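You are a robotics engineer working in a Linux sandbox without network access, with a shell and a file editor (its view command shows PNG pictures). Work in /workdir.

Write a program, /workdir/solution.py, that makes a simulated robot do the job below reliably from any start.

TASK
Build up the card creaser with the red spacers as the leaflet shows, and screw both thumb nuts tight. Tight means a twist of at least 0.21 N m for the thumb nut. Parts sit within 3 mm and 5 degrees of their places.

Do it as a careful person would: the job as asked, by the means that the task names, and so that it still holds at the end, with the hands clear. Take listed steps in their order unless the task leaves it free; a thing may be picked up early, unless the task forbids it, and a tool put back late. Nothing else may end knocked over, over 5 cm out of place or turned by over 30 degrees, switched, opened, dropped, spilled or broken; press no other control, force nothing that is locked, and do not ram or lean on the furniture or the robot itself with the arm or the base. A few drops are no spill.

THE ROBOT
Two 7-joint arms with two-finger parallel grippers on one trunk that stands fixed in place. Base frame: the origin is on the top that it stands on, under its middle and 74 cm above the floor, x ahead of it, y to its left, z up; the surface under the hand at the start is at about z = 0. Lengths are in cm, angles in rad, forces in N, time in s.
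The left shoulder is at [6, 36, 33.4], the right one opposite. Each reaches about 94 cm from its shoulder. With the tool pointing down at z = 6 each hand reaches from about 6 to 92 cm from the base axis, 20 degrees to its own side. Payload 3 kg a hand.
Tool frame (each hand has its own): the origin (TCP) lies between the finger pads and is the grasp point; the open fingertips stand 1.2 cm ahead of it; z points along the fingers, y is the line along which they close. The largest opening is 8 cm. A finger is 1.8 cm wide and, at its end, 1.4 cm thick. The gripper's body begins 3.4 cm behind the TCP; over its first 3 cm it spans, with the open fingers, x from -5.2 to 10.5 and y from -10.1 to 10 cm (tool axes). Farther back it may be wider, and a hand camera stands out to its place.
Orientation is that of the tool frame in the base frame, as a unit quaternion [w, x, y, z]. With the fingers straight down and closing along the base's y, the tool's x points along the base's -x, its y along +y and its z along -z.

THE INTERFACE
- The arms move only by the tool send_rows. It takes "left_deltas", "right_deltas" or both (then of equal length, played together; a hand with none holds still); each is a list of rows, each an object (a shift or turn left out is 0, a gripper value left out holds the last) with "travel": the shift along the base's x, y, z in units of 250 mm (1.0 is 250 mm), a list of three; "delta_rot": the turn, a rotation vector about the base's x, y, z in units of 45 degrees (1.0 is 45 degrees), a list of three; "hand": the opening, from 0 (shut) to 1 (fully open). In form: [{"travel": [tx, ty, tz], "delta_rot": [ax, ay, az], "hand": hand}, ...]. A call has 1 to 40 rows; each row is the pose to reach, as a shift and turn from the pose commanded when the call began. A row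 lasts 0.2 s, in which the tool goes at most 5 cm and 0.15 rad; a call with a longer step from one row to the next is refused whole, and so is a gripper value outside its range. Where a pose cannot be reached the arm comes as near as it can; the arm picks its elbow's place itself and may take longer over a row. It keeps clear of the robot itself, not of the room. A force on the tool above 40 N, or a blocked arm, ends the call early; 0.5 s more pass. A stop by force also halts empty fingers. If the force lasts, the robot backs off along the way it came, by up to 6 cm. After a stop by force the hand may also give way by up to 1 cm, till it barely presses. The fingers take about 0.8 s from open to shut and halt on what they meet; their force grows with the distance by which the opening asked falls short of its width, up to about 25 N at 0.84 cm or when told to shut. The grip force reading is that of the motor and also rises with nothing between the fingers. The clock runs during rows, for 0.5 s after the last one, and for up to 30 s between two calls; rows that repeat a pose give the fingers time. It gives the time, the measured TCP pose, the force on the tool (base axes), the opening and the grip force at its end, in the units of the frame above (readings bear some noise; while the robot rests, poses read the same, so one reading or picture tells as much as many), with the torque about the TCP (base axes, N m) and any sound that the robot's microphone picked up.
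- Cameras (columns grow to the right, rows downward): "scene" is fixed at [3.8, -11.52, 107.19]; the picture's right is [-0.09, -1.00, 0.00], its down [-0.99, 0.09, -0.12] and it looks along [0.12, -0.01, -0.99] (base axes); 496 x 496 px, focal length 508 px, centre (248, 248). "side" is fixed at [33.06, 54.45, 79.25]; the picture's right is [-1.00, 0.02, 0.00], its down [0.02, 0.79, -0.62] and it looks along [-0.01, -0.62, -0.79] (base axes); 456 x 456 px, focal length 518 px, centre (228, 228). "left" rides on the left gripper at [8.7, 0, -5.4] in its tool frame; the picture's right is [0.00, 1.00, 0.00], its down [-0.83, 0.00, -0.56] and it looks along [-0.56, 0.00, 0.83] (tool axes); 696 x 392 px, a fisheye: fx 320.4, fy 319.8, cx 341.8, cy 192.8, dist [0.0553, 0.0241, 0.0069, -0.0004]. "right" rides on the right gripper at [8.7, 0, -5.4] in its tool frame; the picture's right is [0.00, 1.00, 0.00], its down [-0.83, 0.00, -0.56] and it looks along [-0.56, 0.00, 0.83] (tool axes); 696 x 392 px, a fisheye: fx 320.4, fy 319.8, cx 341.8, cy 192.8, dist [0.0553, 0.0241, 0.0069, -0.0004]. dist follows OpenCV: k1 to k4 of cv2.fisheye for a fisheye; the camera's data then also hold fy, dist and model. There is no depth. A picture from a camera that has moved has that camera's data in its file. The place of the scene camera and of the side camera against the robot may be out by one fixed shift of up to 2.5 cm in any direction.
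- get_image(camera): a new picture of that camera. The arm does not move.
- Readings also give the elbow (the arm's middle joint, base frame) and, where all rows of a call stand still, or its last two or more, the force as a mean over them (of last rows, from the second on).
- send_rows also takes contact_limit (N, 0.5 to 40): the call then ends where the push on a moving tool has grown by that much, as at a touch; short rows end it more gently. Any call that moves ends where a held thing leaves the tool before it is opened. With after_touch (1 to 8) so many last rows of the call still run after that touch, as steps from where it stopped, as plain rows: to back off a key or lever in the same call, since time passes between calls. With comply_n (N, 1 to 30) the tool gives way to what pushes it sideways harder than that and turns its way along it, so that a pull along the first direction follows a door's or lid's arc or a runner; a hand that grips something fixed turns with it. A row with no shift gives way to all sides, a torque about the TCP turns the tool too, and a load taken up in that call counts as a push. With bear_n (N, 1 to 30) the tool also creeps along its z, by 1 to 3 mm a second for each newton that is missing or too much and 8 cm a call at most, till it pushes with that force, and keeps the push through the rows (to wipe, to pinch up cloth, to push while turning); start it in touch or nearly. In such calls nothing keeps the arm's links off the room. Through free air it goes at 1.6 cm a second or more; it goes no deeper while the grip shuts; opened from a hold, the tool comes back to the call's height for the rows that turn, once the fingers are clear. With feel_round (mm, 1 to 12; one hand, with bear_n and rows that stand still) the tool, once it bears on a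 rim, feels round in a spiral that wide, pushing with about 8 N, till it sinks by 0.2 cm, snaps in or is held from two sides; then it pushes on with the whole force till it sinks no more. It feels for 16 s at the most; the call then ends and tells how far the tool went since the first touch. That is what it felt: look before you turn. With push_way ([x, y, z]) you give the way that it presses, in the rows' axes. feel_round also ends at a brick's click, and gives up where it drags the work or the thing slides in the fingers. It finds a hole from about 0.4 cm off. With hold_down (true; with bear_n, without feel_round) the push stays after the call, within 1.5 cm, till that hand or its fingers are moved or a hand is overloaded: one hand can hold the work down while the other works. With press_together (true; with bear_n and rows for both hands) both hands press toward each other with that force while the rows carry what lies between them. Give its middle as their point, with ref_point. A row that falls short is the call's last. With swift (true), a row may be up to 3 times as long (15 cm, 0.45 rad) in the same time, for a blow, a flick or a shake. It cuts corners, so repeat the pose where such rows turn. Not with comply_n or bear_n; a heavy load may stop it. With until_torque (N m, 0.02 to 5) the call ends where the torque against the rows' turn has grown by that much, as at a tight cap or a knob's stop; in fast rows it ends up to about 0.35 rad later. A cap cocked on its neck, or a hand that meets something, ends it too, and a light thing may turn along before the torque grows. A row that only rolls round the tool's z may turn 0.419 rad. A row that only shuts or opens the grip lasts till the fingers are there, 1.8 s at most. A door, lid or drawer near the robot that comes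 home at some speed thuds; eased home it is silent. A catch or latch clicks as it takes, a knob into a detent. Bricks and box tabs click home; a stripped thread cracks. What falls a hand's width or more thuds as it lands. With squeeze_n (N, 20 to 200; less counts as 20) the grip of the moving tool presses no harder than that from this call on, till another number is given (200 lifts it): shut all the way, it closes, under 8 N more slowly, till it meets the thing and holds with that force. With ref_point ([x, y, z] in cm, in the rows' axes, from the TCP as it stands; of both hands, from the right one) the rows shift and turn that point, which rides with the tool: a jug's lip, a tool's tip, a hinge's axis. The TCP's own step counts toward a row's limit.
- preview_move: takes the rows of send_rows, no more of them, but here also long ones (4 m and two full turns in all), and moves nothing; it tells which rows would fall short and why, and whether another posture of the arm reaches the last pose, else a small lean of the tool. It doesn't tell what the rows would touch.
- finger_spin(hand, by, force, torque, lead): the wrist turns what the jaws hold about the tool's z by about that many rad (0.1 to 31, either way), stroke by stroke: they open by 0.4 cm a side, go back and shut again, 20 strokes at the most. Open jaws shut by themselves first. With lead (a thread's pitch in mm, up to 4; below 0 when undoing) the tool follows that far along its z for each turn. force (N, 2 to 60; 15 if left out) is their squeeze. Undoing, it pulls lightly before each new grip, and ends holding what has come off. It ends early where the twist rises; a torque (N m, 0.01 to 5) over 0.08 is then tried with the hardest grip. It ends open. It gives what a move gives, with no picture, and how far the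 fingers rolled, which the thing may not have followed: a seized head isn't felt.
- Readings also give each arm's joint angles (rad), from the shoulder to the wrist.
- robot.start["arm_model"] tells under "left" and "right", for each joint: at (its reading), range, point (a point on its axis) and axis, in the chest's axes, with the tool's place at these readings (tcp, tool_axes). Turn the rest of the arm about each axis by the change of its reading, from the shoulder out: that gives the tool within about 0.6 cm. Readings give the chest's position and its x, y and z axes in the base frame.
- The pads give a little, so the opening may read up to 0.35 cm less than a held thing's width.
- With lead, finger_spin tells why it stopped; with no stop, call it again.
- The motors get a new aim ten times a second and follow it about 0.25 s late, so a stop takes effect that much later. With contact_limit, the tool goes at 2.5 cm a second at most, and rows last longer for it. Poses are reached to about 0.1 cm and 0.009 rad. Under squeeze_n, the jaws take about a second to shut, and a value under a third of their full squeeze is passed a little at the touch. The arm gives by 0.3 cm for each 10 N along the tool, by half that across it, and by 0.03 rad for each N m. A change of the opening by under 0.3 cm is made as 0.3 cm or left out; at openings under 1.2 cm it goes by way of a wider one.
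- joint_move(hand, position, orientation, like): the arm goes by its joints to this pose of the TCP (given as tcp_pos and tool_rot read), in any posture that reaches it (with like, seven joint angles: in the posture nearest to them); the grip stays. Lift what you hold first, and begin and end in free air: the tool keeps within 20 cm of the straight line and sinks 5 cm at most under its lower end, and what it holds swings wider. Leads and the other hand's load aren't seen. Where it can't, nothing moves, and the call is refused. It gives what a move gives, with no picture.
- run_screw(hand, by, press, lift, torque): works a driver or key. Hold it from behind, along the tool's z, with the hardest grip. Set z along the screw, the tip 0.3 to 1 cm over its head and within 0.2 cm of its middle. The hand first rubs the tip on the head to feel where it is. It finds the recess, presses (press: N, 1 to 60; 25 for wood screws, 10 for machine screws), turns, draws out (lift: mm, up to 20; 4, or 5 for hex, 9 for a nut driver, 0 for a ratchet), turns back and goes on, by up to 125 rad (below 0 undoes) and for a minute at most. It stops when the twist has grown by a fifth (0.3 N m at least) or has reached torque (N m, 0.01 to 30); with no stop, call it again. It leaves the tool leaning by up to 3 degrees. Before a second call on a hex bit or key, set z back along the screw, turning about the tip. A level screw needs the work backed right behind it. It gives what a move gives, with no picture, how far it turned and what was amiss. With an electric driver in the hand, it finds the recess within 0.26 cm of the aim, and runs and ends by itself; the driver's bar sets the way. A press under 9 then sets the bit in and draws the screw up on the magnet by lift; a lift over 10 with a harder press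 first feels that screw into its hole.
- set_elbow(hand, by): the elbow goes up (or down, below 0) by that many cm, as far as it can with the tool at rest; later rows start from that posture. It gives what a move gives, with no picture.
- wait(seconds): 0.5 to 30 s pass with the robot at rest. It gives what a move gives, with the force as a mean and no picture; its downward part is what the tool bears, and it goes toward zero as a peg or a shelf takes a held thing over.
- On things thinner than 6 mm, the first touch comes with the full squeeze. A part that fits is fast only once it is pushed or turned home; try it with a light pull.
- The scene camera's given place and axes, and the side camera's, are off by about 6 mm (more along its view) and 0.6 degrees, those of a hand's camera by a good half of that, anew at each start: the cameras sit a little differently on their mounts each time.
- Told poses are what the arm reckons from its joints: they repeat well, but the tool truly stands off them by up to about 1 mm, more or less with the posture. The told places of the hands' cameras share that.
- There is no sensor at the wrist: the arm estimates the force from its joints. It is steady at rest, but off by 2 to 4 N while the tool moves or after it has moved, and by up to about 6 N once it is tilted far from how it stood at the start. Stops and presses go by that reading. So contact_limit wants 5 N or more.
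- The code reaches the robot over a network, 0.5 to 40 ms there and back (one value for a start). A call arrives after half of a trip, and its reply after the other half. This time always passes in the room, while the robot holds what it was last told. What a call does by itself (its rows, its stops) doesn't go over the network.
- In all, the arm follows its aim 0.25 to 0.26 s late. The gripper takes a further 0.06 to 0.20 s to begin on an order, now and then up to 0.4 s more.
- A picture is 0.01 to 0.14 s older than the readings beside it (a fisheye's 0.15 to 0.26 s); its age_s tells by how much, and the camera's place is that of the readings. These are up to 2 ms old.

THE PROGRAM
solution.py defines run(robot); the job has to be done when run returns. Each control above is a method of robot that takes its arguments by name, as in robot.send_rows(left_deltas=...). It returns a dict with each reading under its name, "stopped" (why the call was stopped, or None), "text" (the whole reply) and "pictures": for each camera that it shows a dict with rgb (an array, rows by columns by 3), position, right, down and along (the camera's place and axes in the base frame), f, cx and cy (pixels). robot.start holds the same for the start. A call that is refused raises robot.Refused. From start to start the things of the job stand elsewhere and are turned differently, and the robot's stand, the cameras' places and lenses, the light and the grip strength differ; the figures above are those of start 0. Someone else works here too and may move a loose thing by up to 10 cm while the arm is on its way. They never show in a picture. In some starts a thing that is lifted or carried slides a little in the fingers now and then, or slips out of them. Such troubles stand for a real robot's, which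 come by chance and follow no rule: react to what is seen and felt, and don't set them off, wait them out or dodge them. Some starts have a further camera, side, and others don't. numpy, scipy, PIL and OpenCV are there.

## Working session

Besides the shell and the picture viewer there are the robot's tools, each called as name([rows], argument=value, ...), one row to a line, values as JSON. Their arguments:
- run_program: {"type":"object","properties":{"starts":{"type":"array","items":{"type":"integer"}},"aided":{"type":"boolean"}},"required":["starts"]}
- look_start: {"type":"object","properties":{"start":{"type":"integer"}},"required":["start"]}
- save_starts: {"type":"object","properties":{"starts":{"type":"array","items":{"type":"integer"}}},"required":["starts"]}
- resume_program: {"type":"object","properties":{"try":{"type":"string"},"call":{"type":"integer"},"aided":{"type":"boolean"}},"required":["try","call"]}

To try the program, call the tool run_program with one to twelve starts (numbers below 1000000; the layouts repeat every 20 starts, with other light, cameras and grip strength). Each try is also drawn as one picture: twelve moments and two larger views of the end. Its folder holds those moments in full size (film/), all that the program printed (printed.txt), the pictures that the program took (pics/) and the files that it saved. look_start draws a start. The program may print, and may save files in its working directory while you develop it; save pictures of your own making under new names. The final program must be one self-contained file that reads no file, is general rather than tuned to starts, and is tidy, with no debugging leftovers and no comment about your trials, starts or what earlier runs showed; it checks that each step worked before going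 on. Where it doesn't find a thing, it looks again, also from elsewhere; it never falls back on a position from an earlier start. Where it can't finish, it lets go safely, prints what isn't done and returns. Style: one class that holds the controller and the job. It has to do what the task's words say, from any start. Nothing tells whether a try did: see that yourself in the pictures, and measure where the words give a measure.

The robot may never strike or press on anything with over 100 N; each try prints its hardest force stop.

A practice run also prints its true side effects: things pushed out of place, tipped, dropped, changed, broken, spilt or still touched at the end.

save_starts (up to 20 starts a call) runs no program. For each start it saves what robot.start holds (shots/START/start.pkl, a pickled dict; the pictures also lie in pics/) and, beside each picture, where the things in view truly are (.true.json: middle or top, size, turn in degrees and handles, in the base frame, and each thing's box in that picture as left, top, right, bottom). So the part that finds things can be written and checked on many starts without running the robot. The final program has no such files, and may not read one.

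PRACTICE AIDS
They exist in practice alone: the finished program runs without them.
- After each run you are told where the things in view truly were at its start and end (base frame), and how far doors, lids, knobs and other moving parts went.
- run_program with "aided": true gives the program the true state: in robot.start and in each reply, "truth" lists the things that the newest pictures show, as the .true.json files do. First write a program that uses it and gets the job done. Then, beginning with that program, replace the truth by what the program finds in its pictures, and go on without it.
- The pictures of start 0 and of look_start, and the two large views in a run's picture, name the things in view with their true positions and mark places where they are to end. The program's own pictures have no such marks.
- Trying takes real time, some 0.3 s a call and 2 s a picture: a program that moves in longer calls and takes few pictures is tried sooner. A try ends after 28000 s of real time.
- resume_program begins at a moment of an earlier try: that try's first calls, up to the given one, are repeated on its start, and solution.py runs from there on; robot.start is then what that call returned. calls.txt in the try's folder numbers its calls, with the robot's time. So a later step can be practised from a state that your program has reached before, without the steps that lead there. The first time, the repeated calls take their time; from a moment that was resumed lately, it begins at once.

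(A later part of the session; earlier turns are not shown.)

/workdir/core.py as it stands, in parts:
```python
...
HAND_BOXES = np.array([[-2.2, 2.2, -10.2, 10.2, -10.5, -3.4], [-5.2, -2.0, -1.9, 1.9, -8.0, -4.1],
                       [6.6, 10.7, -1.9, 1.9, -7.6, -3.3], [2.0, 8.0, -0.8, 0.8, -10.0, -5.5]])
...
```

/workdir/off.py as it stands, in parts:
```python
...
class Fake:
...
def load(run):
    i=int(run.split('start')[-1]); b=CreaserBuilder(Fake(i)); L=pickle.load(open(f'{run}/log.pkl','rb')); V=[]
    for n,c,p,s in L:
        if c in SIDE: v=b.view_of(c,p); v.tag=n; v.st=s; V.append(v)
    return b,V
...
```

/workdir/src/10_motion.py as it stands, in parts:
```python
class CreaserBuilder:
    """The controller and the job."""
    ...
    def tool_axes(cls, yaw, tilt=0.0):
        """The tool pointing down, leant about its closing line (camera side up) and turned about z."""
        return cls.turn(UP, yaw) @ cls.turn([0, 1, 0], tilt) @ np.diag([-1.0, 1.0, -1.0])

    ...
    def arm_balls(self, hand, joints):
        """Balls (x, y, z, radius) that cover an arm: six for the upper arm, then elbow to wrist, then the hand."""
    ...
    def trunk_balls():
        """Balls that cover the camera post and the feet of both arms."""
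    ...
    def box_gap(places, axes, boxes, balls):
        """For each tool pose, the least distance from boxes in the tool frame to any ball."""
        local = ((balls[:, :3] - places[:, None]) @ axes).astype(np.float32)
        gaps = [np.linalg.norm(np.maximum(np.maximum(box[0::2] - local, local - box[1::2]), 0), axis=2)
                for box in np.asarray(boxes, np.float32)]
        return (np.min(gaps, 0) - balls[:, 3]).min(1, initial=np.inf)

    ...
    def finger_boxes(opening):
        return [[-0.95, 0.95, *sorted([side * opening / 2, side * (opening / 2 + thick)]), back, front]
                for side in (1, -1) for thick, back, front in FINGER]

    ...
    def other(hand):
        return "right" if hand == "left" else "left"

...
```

```bash
cd /workdir; cat > t5.py <<'EOF'
from off import *
import collections,re
D=[]
for r in (6,7,11): D+=pickle.load(open(f'runs/015_start{r}/oracle.pkl','rb'))[0]
def ok(t): return 2 if 'every row is in reach' in t else 1 if 'nother posture' in t and 'no other' not in t.lower() else 0
b=CreaserBuilder(Fake(6)); T=b.trunk_balls()[24:]
S=[d for d in D if abs(d[1][1])>6]; F=[]
for d in S:
    o=b.other(d[0]); A=b.tool_axes(d[2],d[3]); G=[T[T[:,2]<=7],T[T[:,2]>7],b.parked[o]]
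    bx=[*HAND_BOXES,*b.finger_boxes(4.8)]; W=b.arm_balls(d[0],d[4][None])[0]
    def ag(W,B): return (np.linalg.norm(W[:,None,:3]-B[:,:3],axis=2)-W[:,None,3]-B[:,3]).min()
    F.append([b.box_gap(d[1][None],A[None],bx,B)[0] for B in G]+[ag(W[-5:-1],B) for B in G]+[ag(W[6:-5],B) for B in G])
F=np.array(F); O=np.array([ok(d[-1]) for d in S]); N=['hand-foot','hand-col','hand-upper','flange-foot','flange-col','flange-upper','fore-foot','fore-col','fore-upper']
for k in range(9): print(N[k],'ok2',np.sort(F[O==2,k])[:6].round(1),'ok1',np.sort(F[O==1,k])[:6].round(1))
m=np.array([np.sort(F[O>0,k])[1] for k in range(9)]); R=(F-m).min(1); print(m)
for d,f,r,o in zip(S,F,R,O):
    if o==0 and r>0.3: print(d[0],d[1],np.degrees(d[2:4]).round(),f.round(1),re.search(r'row.*?rad',d[-1]).group(0)[:80])
print((O==0).sum(),((O==0)&(R>0)).sum(),(O>0).sum())
EOF
python3 t5.py
```

```text
hand-foot ok2 [3.1 3.1 3.2 3.3 3.7 3.8] ok1 [0.7 1.8 2.1 2.2 2.3 2.7]
hand-col ok2 [4.5 4.9 5.  5.1 5.2 5.2] ok1 [3.7 3.8 4.3 4.4 4.4 4.7]
hand-upper ok2 [15.3 15.7 15.7 15.7 16.2 16.3] ok1 [14.2 14.4 14.6 14.6 14.8 15.4]
flange-foot ok2 [4.5 7.3 7.8 7.8 8.4 8.5] ok1 [0.9 3.  3.5 6.  6.  6.1]
flange-col ok2 [4.1 6.3 6.3 6.7 7.5 7.6] ok1 [0.6 2.2 2.3 2.6 2.6 3. ]
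flange-upper ok2 [3.3 3.4 6.3 6.8 6.9 7. ] ok1 [1.1 1.3 1.5 2.  2.5 2.6]
fore-foot ok2 [ 8.6  9.2  9.9 10.5 10.5 10.8] ok1 [6.  7.3 8.1 8.5 9.3 9.4]
fore-col ok2 [2.5 2.5 4.4 4.4 4.5 4.7] ok1 [-1.   1.5  1.7  2.2  3.   4.6]
fore-upper ok2 [0.  0.5 1.1 1.4 1.5 1.8] ok1 [-1.4 -0.3  0.3  1.1  1.4  1.6]
[ 1.77  3.78 14.37  2.95  2.16  1.28  7.34  1.5  -0.29]
left [ 17.67 -22.87   1.65] [-18.  32.] [ 2.4  5.8 15.1 11.2 10.9 13.5 16.8 12.9  9.7] row 3 (row 3: the arm would meet the robot's body; short by 0.6 cm and 0.0 rad
left [ 24.16 -28.08   1.65] [110.  31.] [ 2.9  4.9 16.3  9.6 10.6 10.1 15.6 15.3 12.9] row 3 (row 3: the arm would meet the robot's body; short by 3.1 cm and 0.0 rad
left [ 11.52 -15.12   1.65] [-39.  30.] [ 3.1  4.5 16.   9.4  8.7  7.1 16.8 12.4  8. ] row 2, 3 (row 2: the arm would meet the robot's body; short by 2.5 cm and 0.0 ra
left [ 26.24 -36.01   1.65] [-86. -22.] [ 3.1  4.2 17.2 10.6  9.8  9.1 11.8 10.   9.6] row 3 (row 3: the arm would meet the robot's body; short by 7.6 cm and 0.0 rad
left [ 16.48 -17.01   1.65] [-58.  33.] [ 2.7  4.4 16.1  8.7  8.   8.3 15.3 10.5  6.9] row 2, 3 (row 2: the arm would meet the robot's body; short by 2.9 cm and 0.0 ra
left [  9.38 -17.62   1.65] [-170.  -18.] [ 2.5  4.7 15.6  6.6  5.4  7.1 18.5 15.  10.7] row 3 (row 3: the arm would meet the robot's body; short by 3.4 cm and 0.0 rad
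left [ 10.27 -15.36   1.65] [ 89. -10.] [ 2.3  5.3 17.7  9.1  6.5  1.6 18.8 14.9 10.3] row 1, 2, 3 (row 1: the arm would meet the robot's body; short by 2.2 cm and 0.4
right [19.14 28.3   1.65] [168.   0.] [ 2.9  4.6 17.   5.6  4.4  2.3  9.3  3.9  2.3] row 2, 3 (row 2: the arm would meet the robot's body; short by 0.8 cm and 0.0 ra
left [ 23.75 -28.88   1.65] [-49.  15.] [ 2.7  4.6 17.5 10.8  9.9 11.1 15.1 10.2  8. ] row 1, 2, 3 (row 1: the arm would meet the other arm; short by 0.3 cm and 0.0 ra
left [ 18.54 -18.99   1.65] [167.  37.] [ 2.5  4.2 16.4  5.5  7.   8.2 14.7  8.3  3.8] row 1, 2, 3 (row 1: the arm would meet the other arm; short by 0.8 cm and 0.087 
right [24.49 32.31  1.65] [ 99. -13.] [ 2.4  4.3 16.   6.3  5.1  8.4  8.3  3.4  1.6] row 3 (row 3: the arm would meet the robot's body; short by 3.6 cm and 0.0 rad
right [ 7.27 14.05  1.65] [ 65. -21.] [ 8.  13.3 19.8 12.1 11.4 14.4 21.2 18.4 13.8] row 2, 3 (row 2: the arm would meet the robot's body; short by 2.1 cm and 0.0 ra
right [22.21 22.61  1.65] [64. 15.] [ 3.4  4.6 15.7  7.3  7.2  8.  11.4  5.   1.9] row 2, 3 (row 2: the arm would meet the robot's body; short by 0.6 cm and 0.0 ra
142 19 74
```

```bash
cd /workdir; ls; cat build.sh; wc -l src/*; cat src/00_head.py src/10_motion.py
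```

```text
__pycache__
basepos.py
bases.json
build.sh
camlib.py
core.py
devlib.py
fitplate.py
kin.py
mont.py
o1.txt
o2.txt
off.py
ov.py
pics
plantest.py
rec.py
runs
short.sh
shots
solution.py
src
start0
t1.py
t2.py
t3.py
t4.py
t5.py
tri.py
truth.py
v
vis.py
x.pkl
cat src/*.py > core.py
   61 src/00_head.py
  237 src/10_motion.py
  209 src/20_vision.py
   58 src/25_find.py
  165 src/30_plan.py
  730 total
"""Builds up the card creaser as its leaflet shows and tightens both thumb nuts.

Lengths are in cm, angles in rad and forces in N, all in the robot's base frame.
"""
from types import SimpleNamespace as Record

import cv2
import numpy as np
from scipy.optimize import least_squares
from scipy.spatial.transform import Rotation

# The leaflet's steps: what goes on the shaft at the yellow dot and on the one at the black dot.
STEPS = [("collar", "collar"), ("wheel", "roller"), ("spacer", "spacer"), ("wheel", "roller"),
         ("collar", "collar"), ("bridge",), ("nut", "nut")]

# Half the width between the jaws, half the length, height, radii of the end faces and the bore, and colour.
KINDS = {
    "collar": Record(radius=1.4, reach=1.4, height=1.2, rim=1.38, bore=0.76, colour="steel"),
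    "wheel": Record(radius=2.8, reach=2.8, height=1.6, rim=2.55, bore=0.76, colour="yellow"),
    "roller": Record(radius=2.8, reach=2.8, height=1.6, rim=2.78, bore=0.76, colour="black"),
    "spacer": Record(radius=1.3, reach=1.3, height=4.8, rim=1.29, bore=0.72, colour="red"),
    "short spacer": Record(radius=1.3, reach=1.3, height=3.2, rim=1.29, bore=0.72, colour="blue"),
    "bridge": Record(radius=1.5, reach=4.7, height=1.0, rim=1.5, bore=0.46, colour="green"),
    "nut": Record(radius=1.4, reach=1.4, height=1.8, rim=1.36, bore=0.42, colour="yellow"),
}

# The creaser's base in its own frame: y runs from the black dot's shaft to the yellow dot's.
PLATE = np.array([4.905, 7.40, 1.4])
SHAFT_Y = 2.85
SHAFT_TIP = 13.6
DOT = Record(x=-3.895, radius=0.59)
SCREW = Record(y=8.67, z=0.72, radius=0.495)
LEAFLET = Record(half_width=21.0, height=26.5, lean=0.55)

# The gripper as boxes in the tool frame (x, y, z from and to): palm, motor, camera, camera stalk.
HAND_BOXES = np.array([[-2.2, 2.2, -10.2, 10.2, -10.5, -3.4], [-5.2, -2.0, -1.9, 1.9, -8.0, -4.1],
                       [6.6, 10.7, -1.9, 1.9, -7.6, -3.3], [2.0, 8.0, -0.8, 0.8, -10.0, -5.5]])
# A finger's thickness, with the stretch of the tool's z over which it holds.
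FINGER = [(1.4, -0.7, 1.2), (2.0, -2.0, -0.7), (2.6, -3.4, -2.0)]
JAW_PLAY = 1.0
# Leans of the tool for parts that it cannot reach from straight above, and for standing up a fallen part.
TILTS = np.radians([0, -20, -10, 12, 24, 35, 45])
RIGHTING = Record(take=np.radians(46), leave=np.radians(-27))
SIDE = {"left": 1, "right": -1}
UP = np.array([0.0, 0.0, 1.0])

# Poses of the left hand (x, y, z, yaw and tilt in degrees); the right hand takes their mirror images.
PARK = (37, 46, 46, 0, 0)
LOOKOUTS = [(36, 24, 34, 0, 20), (26, 6, 34, -180, 10), (20, -8, 34, -90, 20)]
MORE_LOOKOUTS = [(13, -9, 34, -90, 10), (42, 2, 36, 0, 25), (40, 40, 34, -180, 5)]

# The table as a grid of cells for plan views, and the least step in colour that counts as an edge.
CELL = 0.2
GRID = np.stack(np.meshgrid(np.arange(-6, 68, CELL), np.arange(-64, 64, CELL), indexing="ij"), -1)
EDGE_CONTRAST = 0.09


class Setback(Exception):
    """A step did not work out as planned."""


class CreaserBuilder:
    """The controller and the job."""

    def __init__(self, robot):
        self.robot = robot
        self.state = dict(robot.start)
        self.arms = robot.start["arm_model"]
        self.chest = np.array(robot.start["chest position"], float)
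        self.mounts = {hand: np.zeros(6) for hand in SIDE}
        self.parts = []
        self.base = None
        self.leaflet = None
        self.seats = []
        self.aims = {}
        self.held = None
        self.turned_down = []
        self.parked = {hand: self.arm_balls(hand, self.inverse(hand, *(value[None] for value in self.post(hand, PARK)))[0])[0]
                       for hand in SIDE}

    # ---------------------------------------------------------------- geometry

    @staticmethod
    def turn(axis, angle):
        """Rotation matrices about a vector, for one angle or an array of them."""
        return Rotation.from_rotvec(np.multiply.outer(angle, np.asarray(axis, float))).as_matrix()

    @classmethod
    def tool_axes(cls, yaw, tilt=0.0):
        """The tool pointing down, leant about its closing line (camera side up) and turned about z."""
        return cls.turn(UP, yaw) @ cls.turn([0, 1, 0], tilt) @ np.diag([-1.0, 1.0, -1.0])

    @staticmethod
    def heading(direction):
        return np.arctan2(direction[..., 1], direction[..., 0])

    # ---------------------------------------------------------------- the arms' model

    def forward(self, hand, joints):
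        """Points and axes of all joints, and the tool's pose, for each row of joint angles."""
        arm = self.arms[hand]
        axes = np.tile(np.eye(3), (len(joints), 1, 1))
        origin = np.tile(self.chest, (len(joints), 1))
        points, lines = [], []
        for point, line, angle in zip(np.array(arm["point"]), np.array(arm["axis"]), (joints - arm["at"]).T):
            points.append(axes @ point + origin)
            lines.append(axes @ line)
            axes = axes @ self.turn(line / np.linalg.norm(line), angle)
            origin = points[-1] - axes @ point
        return (np.stack(points, 1), np.stack(lines, 1), axes @ arm["tcp"] + origin,
                axes @ np.transpose(arm["tool_axes"]))

    def inverse(self, hand, places, axes, swing=0.0, start=None):
        """Joint angles for tool poses with the elbow swung out by a set angle, and which of them are reached."""
        low, high = np.transpose(self.arms[hand]["range"]) + [[0.06], [-0.06]]
        if start is None:
            bearing = self.heading(places - 20 * axes[:, :, 2] - self.forward(hand, np.zeros((1, 7)))[0][0, 1])
            roll = SIDE[hand] * (self.heading(axes[:, :, 1]) - np.pi / 2 - bearing)
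            start = np.tile([0.0, 0.3, 0.0, 2.2, 0.0, 1.0, 0.0], (len(places), 1))
            start[:, 0] = -SIDE[hand] * bearing
            start[:, 2] = swing
            start[:, 6] = (roll + 1.25 * np.pi) % (2 * np.pi) - 1.25 * np.pi
        joints = start
        for _ in range(20):
            points, lines, tcp, tool = self.forward(hand, joints)
            error = np.hstack([(places - tcp) / 30, Rotation.from_matrix(axes @ tool.swapaxes(1, 2)).as_rotvec()])
            if np.abs(error).max() < 1e-4:
                break
            rates = np.concatenate([np.cross(lines, tcp[:, None] - points) / 30, lines], 2)
            rates[:, 2] = 0
            step = (rates @ np.linalg.solve(rates.swapaxes(1, 2) @ rates + 1e-3 * np.eye(6), error[..., None]))[..., 0]
            joints = np.clip(joints + step / np.maximum(1, np.abs(step).max(1, keepdims=True) / 0.5), low, high)
        return joints, np.linalg.norm(error, axis=1) < 3e-3

    def arm_balls(self, hand, joints):
        """Balls (x, y, z, radius) that cover an arm: six for the upper arm, then elbow to wrist, then the hand."""
        points, lines, tcp, tool = self.forward(hand, joints)
        shoulder, upper, elbow, wrist = points[:, 1], points[:, 2], points[:, 3], points[:, 4]
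        forearm = lines[:, 4] * np.sign(np.sum(lines[:, 4] * (wrist - elbow), 1, keepdims=True))
        balls = [(shoulder + k * lines[:, 1], 6) for k in (-7, 0, 7)]
        balls += [(shoulder + k * (upper - shoulder), 6) for k in (0.25, 0.5, 0.75)]
        balls += [(elbow + k * lines[:, 3], 6) for k in (-5.5, 0, 5.5)]
        balls += [(wrist - back * forearm + aside * lines[:, 5], radius) for back, aside, radius in
                  [(32, 0, 6), (26, 0, 6), (20, 0, 6), (14, 6, 4.5), (7, 8.5, 4.5), (0, 8, 5.5), (0, 0, 5.3)]]
        balls += [(tcp + tool @ place, radius) for place, radius in
                  [([0, 0, -25.2], 4.5), ([0, 0, -20.7], 5), ([0, 0, -14.5], 4.8), ([-4.5, 4.5, -12.5], 3),
                   ([0, 0, -2], 11)]]
        return np.stack([np.c_[centre, np.full(len(joints), radius)] for centre, radius in balls], 1)

    @staticmethod
    def trunk_balls():
        """Balls that cover the camera post and the feet of both arms."""
        balls = [(0, 0, z, 4.5) for z in (1, 4)] + [(x, 0, 8.5, 3) for x in (-7, -3, 1, 5)]
        balls += [(-0.37 * k, 0, 10 + k, 2.7) for k in range(0, 70, 4)]
        for y in (36, -36):
            balls += [(6, y, z, radius) for z, radius in [(1, 7.5), (7, 6.8), (14, 6), (20, 6), (26, 6), (33, 6)]]
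            balls += [(x, y + aside, 1.5, 6) for x in (-3, 2) for aside in (-3.5, 3.5)] + [(-2, y, 6, 6.5)]
        return np.array(balls, float)

    def robot_balls(self, hand):
        """What one hand must keep clear of: the trunk and the other arm."""
        other = self.other(hand)
        return np.vstack([self.trunk_balls(), self.arm_balls(other, self.joints(other)[None])[0]])

    @staticmethod
    def box_gap(places, axes, boxes, balls):
        """For each tool pose, the least distance from boxes in the tool frame to any ball."""
        local = ((balls[:, :3] - places[:, None]) @ axes).astype(np.float32)
        gaps = [np.linalg.norm(np.maximum(np.maximum(box[0::2] - local, local - box[1::2]), 0), axis=2)
                for box in np.asarray(boxes, np.float32)]
        return (np.min(gaps, 0) - balls[:, 3]).min(1, initial=np.inf)

    @staticmethod
    def finger_boxes(opening):
        return [[-0.95, 0.95, *sorted([side * opening / 2, side * (opening / 2 + thick)]), back, front]
                for side in (1, -1) for thick, back, front in FINGER]

    def hand_gap(self, places, axes, opening, balls):
        """The room that the gripper has to spare beyond its margins, for each tool pose."""
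        corners = np.array([[x, y, z] for box in HAND_BOXES for x in box[:2] for y in box[2:4] for z in box[4:]])
        lowest = (places[:, 2:] + axes[:, 2] @ corners.T).min(1)
        return np.minimum.reduce([self.box_gap(places, axes, HAND_BOXES, balls) - 0.4, lowest - 0.4,
                                  2 * (self.box_gap(places, axes, self.finger_boxes(opening), balls) - 0.1)])

    def arm_gap(self, hand, joints, balls):
        """The room that the arm has to spare from elbow to wrist, for each row of joint angles."""
        arm = self.arm_balls(hand, joints)[:, 6:-1]
        gaps = np.linalg.norm(arm[:, :, None, :3] - balls[:, :3], axis=3) - arm[:, :, None, 3] - balls[:, 3]
        return np.minimum(gaps.min((1, 2)), (arm[..., 2] - arm[..., 3]).min(1)) - 0.5

    # ---------------------------------------------------------------- moving

    @staticmethod
    def other(hand):
        return "right" if hand == "left" else "left"

    def call(self, control, **arguments):
        try:
            reply = getattr(self.robot, control)(**arguments)
        except self.robot.Refused as refusal:
            raise Setback(f"the robot refused {control}: {refusal}") from None
        self.state.update(reply)
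        return reply

    def pose(self, hand):
        w, x, y, z = self.state[hand + "_tool_rot"]
        return np.array(self.state[hand + "_tcp_pos"], float), Rotation.from_quat([x, y, z, w]).as_matrix()

    def joints(self, hand):
        return np.array(self.state[hand + "_joint angles"], float)

    def opening(self, hand):
        return self.state[hand + "_opening"]

    def rows(self, hand, places, axes=None, step=2.5):
        """Rows that lead from where the tool is through the places, in straight lines."""
        origin, tool = self.pose(hand)
        turn = np.zeros(3) if axes is None else Rotation.from_matrix(axes @ tool.T).as_rotvec()
        shifts, last = [], np.zeros(3)
        for shift in np.array(places, float) - origin:
            count = int(max(np.linalg.norm(shift - last) / step, np.linalg.norm(turn) / 0.12)) + 1
            shifts += list(np.linspace(last, shift, count + 1)[1:])
            last = shift
        return [{"travel": (shift / 25).tolist(), "delta_rot": (turn * min(1, 0.12 * (k + 1) / (
            np.linalg.norm(turn) + 1e-9)) / (np.pi / 4)).tolist()} for k, shift in enumerate(shifts)]

    def move(self, hand, places, axes=None, step=2.5, **options):
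        """Moves in straight lines and returns why the move was stopped, if it was."""
        return self.call("send_rows", **{hand + "_deltas": self.rows(hand, places, axes, step)}, **options)["stopped"]

    def set_jaws(self, hand, opening):
        self.call("send_rows", **{hand + "_deltas": [{"hand": float(np.clip(opening / 8, 0, 1))}]})

    def swing_to(self, hand, joints, place=None, axes=None):
        """Goes by the joints, in legs short enough to stay on the path that was checked."""
        start = self.joints(hand)
        legs = int(np.abs(joints - start)[:6].max() / 0.8) + 1
        for leg, like in enumerate(np.linspace(start, joints, legs + 1)[1:], 1):
            tcp, tool = (value[0] for value in self.forward(hand, like[None])[2:])
            if leg == legs and place is not None:
                tcp, tool = place, axes
            x, y, z, w = Rotation.from_matrix(tool).as_quat().tolist()
            stopped = self.call("joint_move", hand=hand, position=tcp.tolist(), orientation=[w, x, y, z],
                                like=like.tolist())["stopped"]
            if stopped:
                raise Setback(f"the {hand} arm was stopped on its way: {stopped}")

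    def route(self, hand, joints, place, axes):
        """Postures on a clear way to a pose: directly, or up, across and down again."""
        balls = np.vstack([self.robot_balls(hand), self.room_balls()])
        origin, tool = self.pose(hand)
        ends = np.array([self.joints(hand), joints])
        best, best_gap = None, -np.inf
        for height in (0, 14, 22, 30, 38):
            raised = np.array([origin, place])
            raised[:, 2] = np.maximum(raised[:, 2], height)
            above, reached = self.inverse(hand, raised, np.array([tool, axes]), start=ends)
            postures = [ends[0], *above[reached & (raised[:, 2] > [origin[2] + 1, place[2] + 1])], ends[1]]
            path = np.vstack([np.linspace(a, b, int(np.abs(b - a).max() / 0.06) + 2)
                              for a, b in zip(postures, postures[1:])])
            tcp, tools = self.forward(hand, path)[2:]
            boxes = [*HAND_BOXES, *self.finger_boxes(self.opening(hand)), *self.load_boxes(hand)]
            gaps = np.minimum.reduce([self.box_gap(tcp, tools, boxes, balls), self.arm_gap(hand, path, balls),
                                      tcp[:, 2] - (5 if self.leaflet else LEAFLET.height + 2)])
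            apart = np.minimum(*[np.linalg.norm((tcp - end)[:, :2], axis=1) for end in (tcp[0], tcp[-1])])
            gap = (gaps - np.minimum(2.5, min(gaps[0], gaps[-1], 1.0) - 0.3 + 0.25 * apart)).min()
            if gap >= 0:
                return postures[1:]
            if gap > best_gap and gaps.min() > min(gaps[0], gaps[-1], 0.6) - 0.3:
                best, best_gap = postures[1:], gap
        if best is None:
            raise Setback(f"the {hand} arm has no clear way to {np.round(place)}")
        return best

    def travel(self, hand, place, axes, joints=None):
        """Takes the tool through free air to a pose."""
        place = np.array(place, float)
        if joints is None:
            (joints,), (reached,) = self.inverse(hand, place[None], axes[None])
            if not reached:
                raise Setback(f"the {hand} hand does not reach {np.round(place)}")
        for posture in self.route(hand, joints, place, axes)[:-1]:
            self.swing_to(hand, posture)
        self.swing_to(hand, joints, place, axes)
        if np.linalg.norm(self.pose(hand)[0] - place) > 1:
            raise Setback(f"the {hand} hand fell short of {np.round(place)}")

    def post(self, hand, post):
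        """One of the fixed poses for parking and looking, on a hand's own side."""
        x, y, z, yaw, tilt = post
        return np.array([x, SIDE[hand] * y, z], float), self.tool_axes(np.radians(SIDE[hand] * yaw), np.radians(tilt))

    def take_post(self, hand, post):
        place, axes = self.post(hand, post)
        here, tool = self.pose(hand)
        if np.linalg.norm(here - place) > 0.5 or np.abs(tool - axes).max() > 0.05:
            self.travel(hand, place, axes)
```

```bash
cd /workdir; cat src/20_vision.py src/25_find.py
```

```text
    # ---------------------------------------------------------------- seeing

    def look(self, hand):
        """A picture from a hand's camera, taken at rest."""
        self.call("wait", seconds=0.5)
        return self.view_of(hand, self.call("get_image", camera=hand)["pictures"][hand])

    @staticmethod
    def view_of(hand, picture):
        """A picture scaled so that the grey table comes out as 1 in every channel, with its camera."""
        image = picture["rgb"].astype(np.float32)
        pixels = image[::4, ::4].reshape(-1, 3)
        grey = pixels[(np.ptp(pixels, axis=1) < 0.22 * pixels.max(1)) & (pixels.max(1) > 0.5 * np.median(pixels))]
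        axes = Rotation.from_matrix(np.transpose([picture["right"], picture["down"], picture["along"]])).as_matrix()
        return Record(hand=hand, lens=picture, image=image / np.median(grey if len(grey) else pixels + 1, 0),
                      origin=np.array(picture["position"], float), axes=axes)

    def eye(self, view):
        """Where the camera truly was, given the measured error of its mount."""
        mount = self.mounts[view.hand]
        return view.origin + view.axes @ mount[:3], view.axes @ self.turn(mount[3:], 1.0)

    def project(self, view, points):
        origin, axes = self.eye(view)
        local, lens = (points - origin) @ axes, view.lens
        off_axis = np.hypot(local[..., 0], local[..., 1]) + 1e-9
        angle = np.minimum(np.arctan2(off_axis, local[..., 2]), 1.5)
        scale = angle * np.polyval([*lens["dist"][::-1], 1], angle * angle) / off_axis
        return local[..., :2] * scale[..., None] * [lens["f"], lens["fy"]] + [lens["cx"], lens["cy"]]

    @staticmethod
    def sample(image, pixels):
        return cv2.remap(image, pixels.astype(np.float32), None, cv2.INTER_LINEAR, borderMode=cv2.BORDER_REPLICATE)

    @staticmethod
    def inside(view, pixels, margin=3):
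        return np.all((pixels > margin) & (pixels < np.array(view.image.shape[1::-1]) - 1 - margin), axis=-1)

    @staticmethod
    def likeness(image, colour):
        """How well each pixel has a colour, from 0 to 1. Steel is grey, so it goes by brightness."""
        red, green, blue = np.moveaxis(image, -1, 0)
        light = (red + green + blue) / 3 + 0.1
        tint = (np.maximum(np.maximum(red, green), blue) - np.minimum(np.minimum(red, green), blue)) / light
        if colour == "steel":
            return np.clip(np.log(light) + 0.7, 0, 1.2)
        if colour == "grey":
            return np.clip(2.5 - 7 * tint, 0, 1)
        if colour == "black":
            return np.clip(3.5 - 5 * light, 0, 1) * np.clip(2.5 - 7 * tint, 0, 1)
        excess, full = {"yellow": (np.minimum(red - blue, 1.6 * (green - blue)), 0.7), "red": (red - 1.6 * green, 0.5),
                        "blue": (blue - red, 0.7), "green": (np.minimum(green - red, 2 * (green - blue)), 0.3)}[colour]
        return np.clip(1.5 * excess / light / full - 0.3, 0, 1)

    @staticmethod
    def ring_edges(centre, radius, facing, wall=0.0, count=36):
        """A level circle: points, tangents, and the normals of the two faces that meet there."""
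        angles = np.arange(count) * 2 * np.pi / count
        outward = np.c_[np.cos(angles), np.sin(angles), np.zeros(count)]
        level = np.tile(facing * UP, (count, 1))
        return np.c_[centre + radius * outward, np.cross(UP, outward), level, wall * outward + (1 - wall) * level,
                     np.zeros(count)]

    @staticmethod
    def box_edges(half_x, half_y, height):
        """The long edges of a box's top and foot, in the same form."""
        edges = []
        for outward, along in [((1, 0, 0), (0, 1, 0)), ((0, 1, 0), (1, 0, 0))]:
            for side in (1, -1):
                size = np.array([half_x, half_y, 0])
                for share in np.linspace(-0.88, 0.88, int(1.5 * size @ along) + 6):
                    point = size * (side * np.array(outward) + share * np.array(along))
                    edges += [[*point + level * height / 2 * UP, *along, *level * UP, *side * np.array(outward), 0]
                              for level in (1, -1)]
        return np.array(edges)

    def outline(self, kind):
        """The edges of a part or of the base about its middle. Those marked last show only as a silhouette."""
        if kind == "base":
            marks = [([DOT.x, y, PLATE[2] / 2], DOT.radius) for y in (SHAFT_Y, -SHAFT_Y)]
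            marks += [([0, y, SCREW.z - PLATE[2] / 2], SCREW.radius) for y in (SCREW.y, -SCREW.y)]
            rim = self.box_edges(*PLATE)
            rim[:, -1] = 1
            return np.vstack([rim[rim[:, 2] > 0], *[self.ring_edges(*mark, 1, count=14) for mark in marks]])
        shape = KINDS[kind]
        top = shape.height / 2 * UP
        if kind == "bridge":
            holes = [self.ring_edges(top + [x, 0, 0], shape.bore, 1, count=14) for x in (SHAFT_Y, -SHAFT_Y)]
            return np.vstack([self.box_edges(shape.reach, shape.radius, shape.height), *holes])
        edges = [self.ring_edges(end * top, shape.rim, end, wall=1) for end in (1, -1)]
        edges += [self.ring_edges(end * top, shape.bore, end, count=24) for end in (1, -1)]
        if shape.height > shape.radius:
            for level in np.linspace(-0.6, 0.6, int(1.5 * shape.height)):
                wall = self.ring_edges(level * top, shape.rim, 1, wall=1, count=72)
                outward, sideways = wall[:, 9:12], wall[:, 3:6] * np.tan(np.pi / 72)
                edges.append(np.c_[wall[:, :3], wall[:, 6:9], outward + sideways, outward - sideways, np.ones(72)])
        return np.vstack(edges)

    def match_edges(self, view, outline, centre, axes, reach):
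        """Seeks the picture's edge across each visible point of an outline, within some pixels."""
        towards_eye = (self.eye(view)[0] - centre) @ axes - outline[:, :3]
        seen = [np.sum(towards_eye * outline[:, k:k + 3], 1) > 0 for k in (6, 9)]
        outline = outline[np.where(outline[:, 12] > 0, seen[0] ^ seen[1], seen[0] | seen[1])]
        pixels = self.project(view, outline[:, :3] @ axes.T + centre)
        along = self.project(view, (outline[:, :3] + 0.01 * outline[:, 3:6]) @ axes.T + centre) - pixels
        along /= np.linalg.norm(along, axis=1, keepdims=True) + 1e-12
        across = along[:, ::-1] * [-1, 1]
        offsets = np.arange(-round(2 * reach) - 4, round(2 * reach) + 5) / 2
        lines = pixels[:, None] + across[:, None] * offsets[:, None]
        profile = sum(self.sample(view.image, lines + along[:, None] * k) for k in (-1, 0, 1)) / 3
        contrast = np.linalg.norm(profile[:, 4:] - profile[:, :-4], axis=2)
        before, middle, after = contrast[:, :-4], contrast[:, 2:-2], contrast[:, 4:]
        worth = np.where((middle >= before) & (middle >= after), middle, 0) / (1 + (offsets[4:-4] / reach) ** 2)
        best = np.arange(len(pixels)), worth.argmax(1)
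        bend = np.minimum(before[best] - 2 * middle[best] + after[best], -1e-6)
        shift = offsets[4:-4][best[1]] + np.clip(0.5 * (before[best] - after[best]) / bend, -0.5, 0.5)
        framed = self.inside(view, pixels, reach + 2)
        found = framed & (worth[best] > EDGE_CONTRAST)
        return Record(points=outline[found, :3], pixels=(pixels + across * shift[:, None])[found], across=across[found],
                      weight=np.minimum(1, middle[best][found] / (3 * EDGE_CONTRAST)),
                      agreement=np.sum(found & (np.abs(shift) < 1)) / max(framed.sum(), 0.6 * len(pixels)))

    def fit(self, views, part, freedom, reaches=(5, 3, 2), frame=np.eye(3), calibrate=False):
        """Moves a part until its outline lies on the pictures' edges, and gives the agreement in each picture.

        freedom tells how far it may shift along and turn about the axes of a frame. With calibrate the
        cameras' mounts are fitted along with it.
        """
        outline = self.outline(part.kind)
        spread = np.r_[freedom, calibrate * np.tile([0.4] * 3 + [0.007] * 3, 2)]
        free = spread > 0

        def placed(unknowns):
            values = np.zeros(len(spread))
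            values[free] = unknowns * spread[free]
            if calibrate:
                self.mounts = dict(zip(SIDE, values[6:].reshape(2, 6)))
            return part.centre + frame @ values[:3], self.turn(frame @ values[3:6], 1.0) @ part.axes

        def misfit(unknowns, matches):
            centre, axes = placed(unknowns)
            return np.concatenate([0.3 * unknowns] + [
                match.weight * np.sum((self.project(view, match.points @ axes.T + centre) - match.pixels) * match.across, 1)
                for view, match in zip(views, matches)])

        unknowns = np.zeros(free.sum())
        for reach in reaches:
            matches = [self.match_edges(view, outline, *placed(unknowns), reach) for view in views]
            unknowns = least_squares(misfit, unknowns, args=(matches,), loss="cauchy", f_scale=reach / 5, max_nfev=8).x
        centre, axes = placed(unknowns)
        agreement = [self.match_edges(view, outline, centre, axes, 2).agreement for view in views]
        return Record(kind=part.kind, centre=centre, axes=axes, agreement=np.array(agreement))

    def colour_share(self, view, part):
        """How well the face that a part shows to the camera has the part's colour."""
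        shape = KINDS[part.kind]
        face = self.ring_edges(shape.height / 2 * UP, (shape.bore + shape.radius) / 2, 1, count=16)[:, :3]
        points = part.centre + (face @ part.axes.T if self.upright(part) else 0.4 * face @ part.axes.T + shape.radius * UP)
        colours = self.sample(view.image, self.project(view, points)[None])
        return self.likeness(colours, "grey" if shape.colour == "steel" else shape.colour).mean()

    @staticmethod
    def upright(part):
        return abs(part.axes[2, 2]) > 0.7

    def floor(self, points):
        """The height of what lies under points: the table or the base's plate."""
        if self.base is None:
            return np.zeros(points.shape[:-1])
        local = (points[..., :2] - self.base.centre[:2]) @ self.base.axes[:2, :2]
        return PLATE[2] * np.all(np.abs(local) < PLATE[:2], axis=-1)

    def plan_view(self, view, colour, height):
        """A picture's likeness to a colour as seen from above at a height, and which cells the picture covers."""
        pixels = self.project(view, np.dstack([GRID, self.floor(GRID) + height]))
        image = self.likeness(view.image, colour)
        if colour == "green" and self.base is not None:
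            corners = np.array([[x, y, z] for x in (1, -1) for y in (1, -1) for z in (0.5, -0.5)])
            for size in (PLATE + 0.1, [1.4, SCREW.y + 1.3, PLATE[2]]):
                hull = cv2.convexHull(np.int32(self.project(view, corners * size @ self.base.axes.T + self.base.centre)))
                cv2.fillConvexPoly(image, hull, 0)
        return self.sample(image, pixels), self.inside(view, pixels)

    @staticmethod
    def stencil(half_length, half_width, yaw, bore=None):
        """Weights that answer to a rectangle, or to a ring with a bore, against what lies round it."""
        span = np.arange(-int(np.hypot(half_length, half_width) / CELL) - 4, 0.5) * CELL
        x, y = np.meshgrid(*[np.r_[span, -span[-2::-1]]] * 2, indexing="ij")
        if bore is None:
            beyond = np.maximum(abs(x * np.cos(yaw) + y * np.sin(yaw)) - half_length,
                                abs(y * np.cos(yaw) - x * np.sin(yaw)) - half_width)
        else:
            beyond = np.hypot(x, y) - half_length
        body, hole = beyond < -0.1, np.hypot(x, y) < (bore or 0) - 0.1
        body &= np.hypot(x, y) >= (bore or 0)
        border = (beyond > 0.1) & (beyond < 0.6)
        share = 0.35 if hole.any() else 0
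        return body / body.sum() - (1 - share) * border / border.sum() - share * hole / max(1, hole.sum())

    def peaks(self, views, colour, height, stencils, threshold):
        """Where a stencil answers best in two pictures at once: the place and the stencil's number, best first."""
        plans = [self.plan_view(view, colour, height) for view in views]
        scores = np.array([np.sort([cv2.filter2D(plan, -1, stencil) * covered for plan, covered in plans], 0)[-2:].mean(0)
                           for stencil in stencils])
        best = scores.max(0)
        rows, columns = np.nonzero((best > threshold) & (best == cv2.dilate(best, np.ones((11, 11)))))
        order = np.argsort(-best[rows, columns])
        return [(GRID[cell], scores[:, cell[0], cell[1]].argmax()) for cell in zip(rows[order], columns[order])]

    def find_leaflet(self, views):
        """The middle and the heading of the leaflet's foot: a long straight step from table to paper."""
        plans = [self.plan_view(view, "steel", 0) for view in views]
        step = np.r_[-np.ones(4), 0, np.ones(4)][:, None] / 4
        rises = [np.clip(cv2.filter2D(plan, -1, step), -0.1, 0.15) * covered for plan, covered in plans]
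        rise = (np.sum(rises, 0) / np.maximum(2, np.sum([covered for _, covered in plans], 0))).astype(np.float32)
        span = np.arange(-LEAFLET.half_width, LEAFLET.half_width, CELL)
        best = Record(score=0.03, foot=None)
        for yaw in np.radians(np.arange(-30, 30.1, 1)):
            line = np.zeros((len(span) + 1, len(span) + 1), np.float32)
            cells = np.rint(np.outer([-np.sin(yaw), np.cos(yaw)], span) / CELL).astype(int) + len(span) // 2
            np.add.at(line, tuple(cells), 1 / len(span))
            scores = cv2.filter2D(rise, -1, line, borderType=cv2.BORDER_CONSTANT)
            scores[GRID[..., 0] < self.base.centre[0] + 2 * PLATE[0]] = 0
            if scores.max() > best.score:
                foot = GRID[np.unravel_index(scores.argmax(), scores.shape)]
                best = Record(score=scores.max(), foot=np.r_[foot, 0], axes=self.turn(UP, yaw))
        return None if best.foot is None else best

    def on_open_table(self, point):
        """Whether a loose part could lie here: not in the leaflet, the robot or a shaft."""
        trunk = self.trunk_balls()
        if np.min(np.linalg.norm(trunk[:, :3] - point, axis=1) - trunk[:, 3]) < 0:
            return False
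        if min(np.linalg.norm((point - self.shaft(side))[:2]) for side in (0, 1)) < 1.5:
            return False
        depth, along, _ = (point - self.leaflet.foot) @ self.leaflet.axes
        return depth < 0 or abs(along) > LEAFLET.half_width

    def candidates(self, views, kind, lying=False):
        """Parts of a kind that the pictures suggest, each with how well its outline and colour bear it out."""
        shape = KINDS[kind]
        yaws = np.arange(12) * np.pi / 12
        if lying:
            middle, level, freedom = shape.radius, 1.5 * shape.radius, [0.3, 0.3, 0, 0, 0, 0.2]
            stencils = [self.stencil(shape.height / 2 + 0.15, shape.radius, yaw) for yaw in yaws]
        elif kind == "bridge":
            middle, level, freedom = shape.height / 2, shape.height, [0.3, 0.3, 0, 0, 0, 0.2]
            stencils = [self.stencil(shape.reach, shape.radius, yaw) for yaw in yaws]
        else:
            middle, level, freedom = shape.height / 2, shape.height, [0.3, 0.3, 0, 0, 0, 0]
            stencils = [self.stencil(shape.rim, shape.rim, 0, shape.bore)]
        found = []
        for place, number in self.peaks(views, shape.colour, level, stencils, 0.12 if shape.colour == "steel" else 0.3):
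            centre = np.r_[place, self.floor(place) + middle]
            if len(found) < 14 and self.on_open_table(centre):
                axes = self.turn(UP, yaws[number]) @ self.turn([0, 1, 0], lying * np.pi / 2)
                seeing = [view for view in views if self.inside(view, self.project(view, centre), 8)]
                part = self.fit(seeing, Record(kind=kind, centre=centre, axes=axes), freedom, (2.5 * shape.radius, 3, 2))
                shares = np.array([self.colour_share(view, part) for view in seeing])
                part.merit = np.sort(np.r_[0, 0, part.agreement * np.minimum(1, shares / 0.6)])[-2:].mean()
                found.append(part)
        return found

    def shaft(self, side):
        """The foot of the shaft at the yellow dot (0) or at the black dot (1)."""
        return self.base.centre + self.base.axes @ [0, SHAFT_Y * (1 - 2 * side), PLATE[2] / 2]
```

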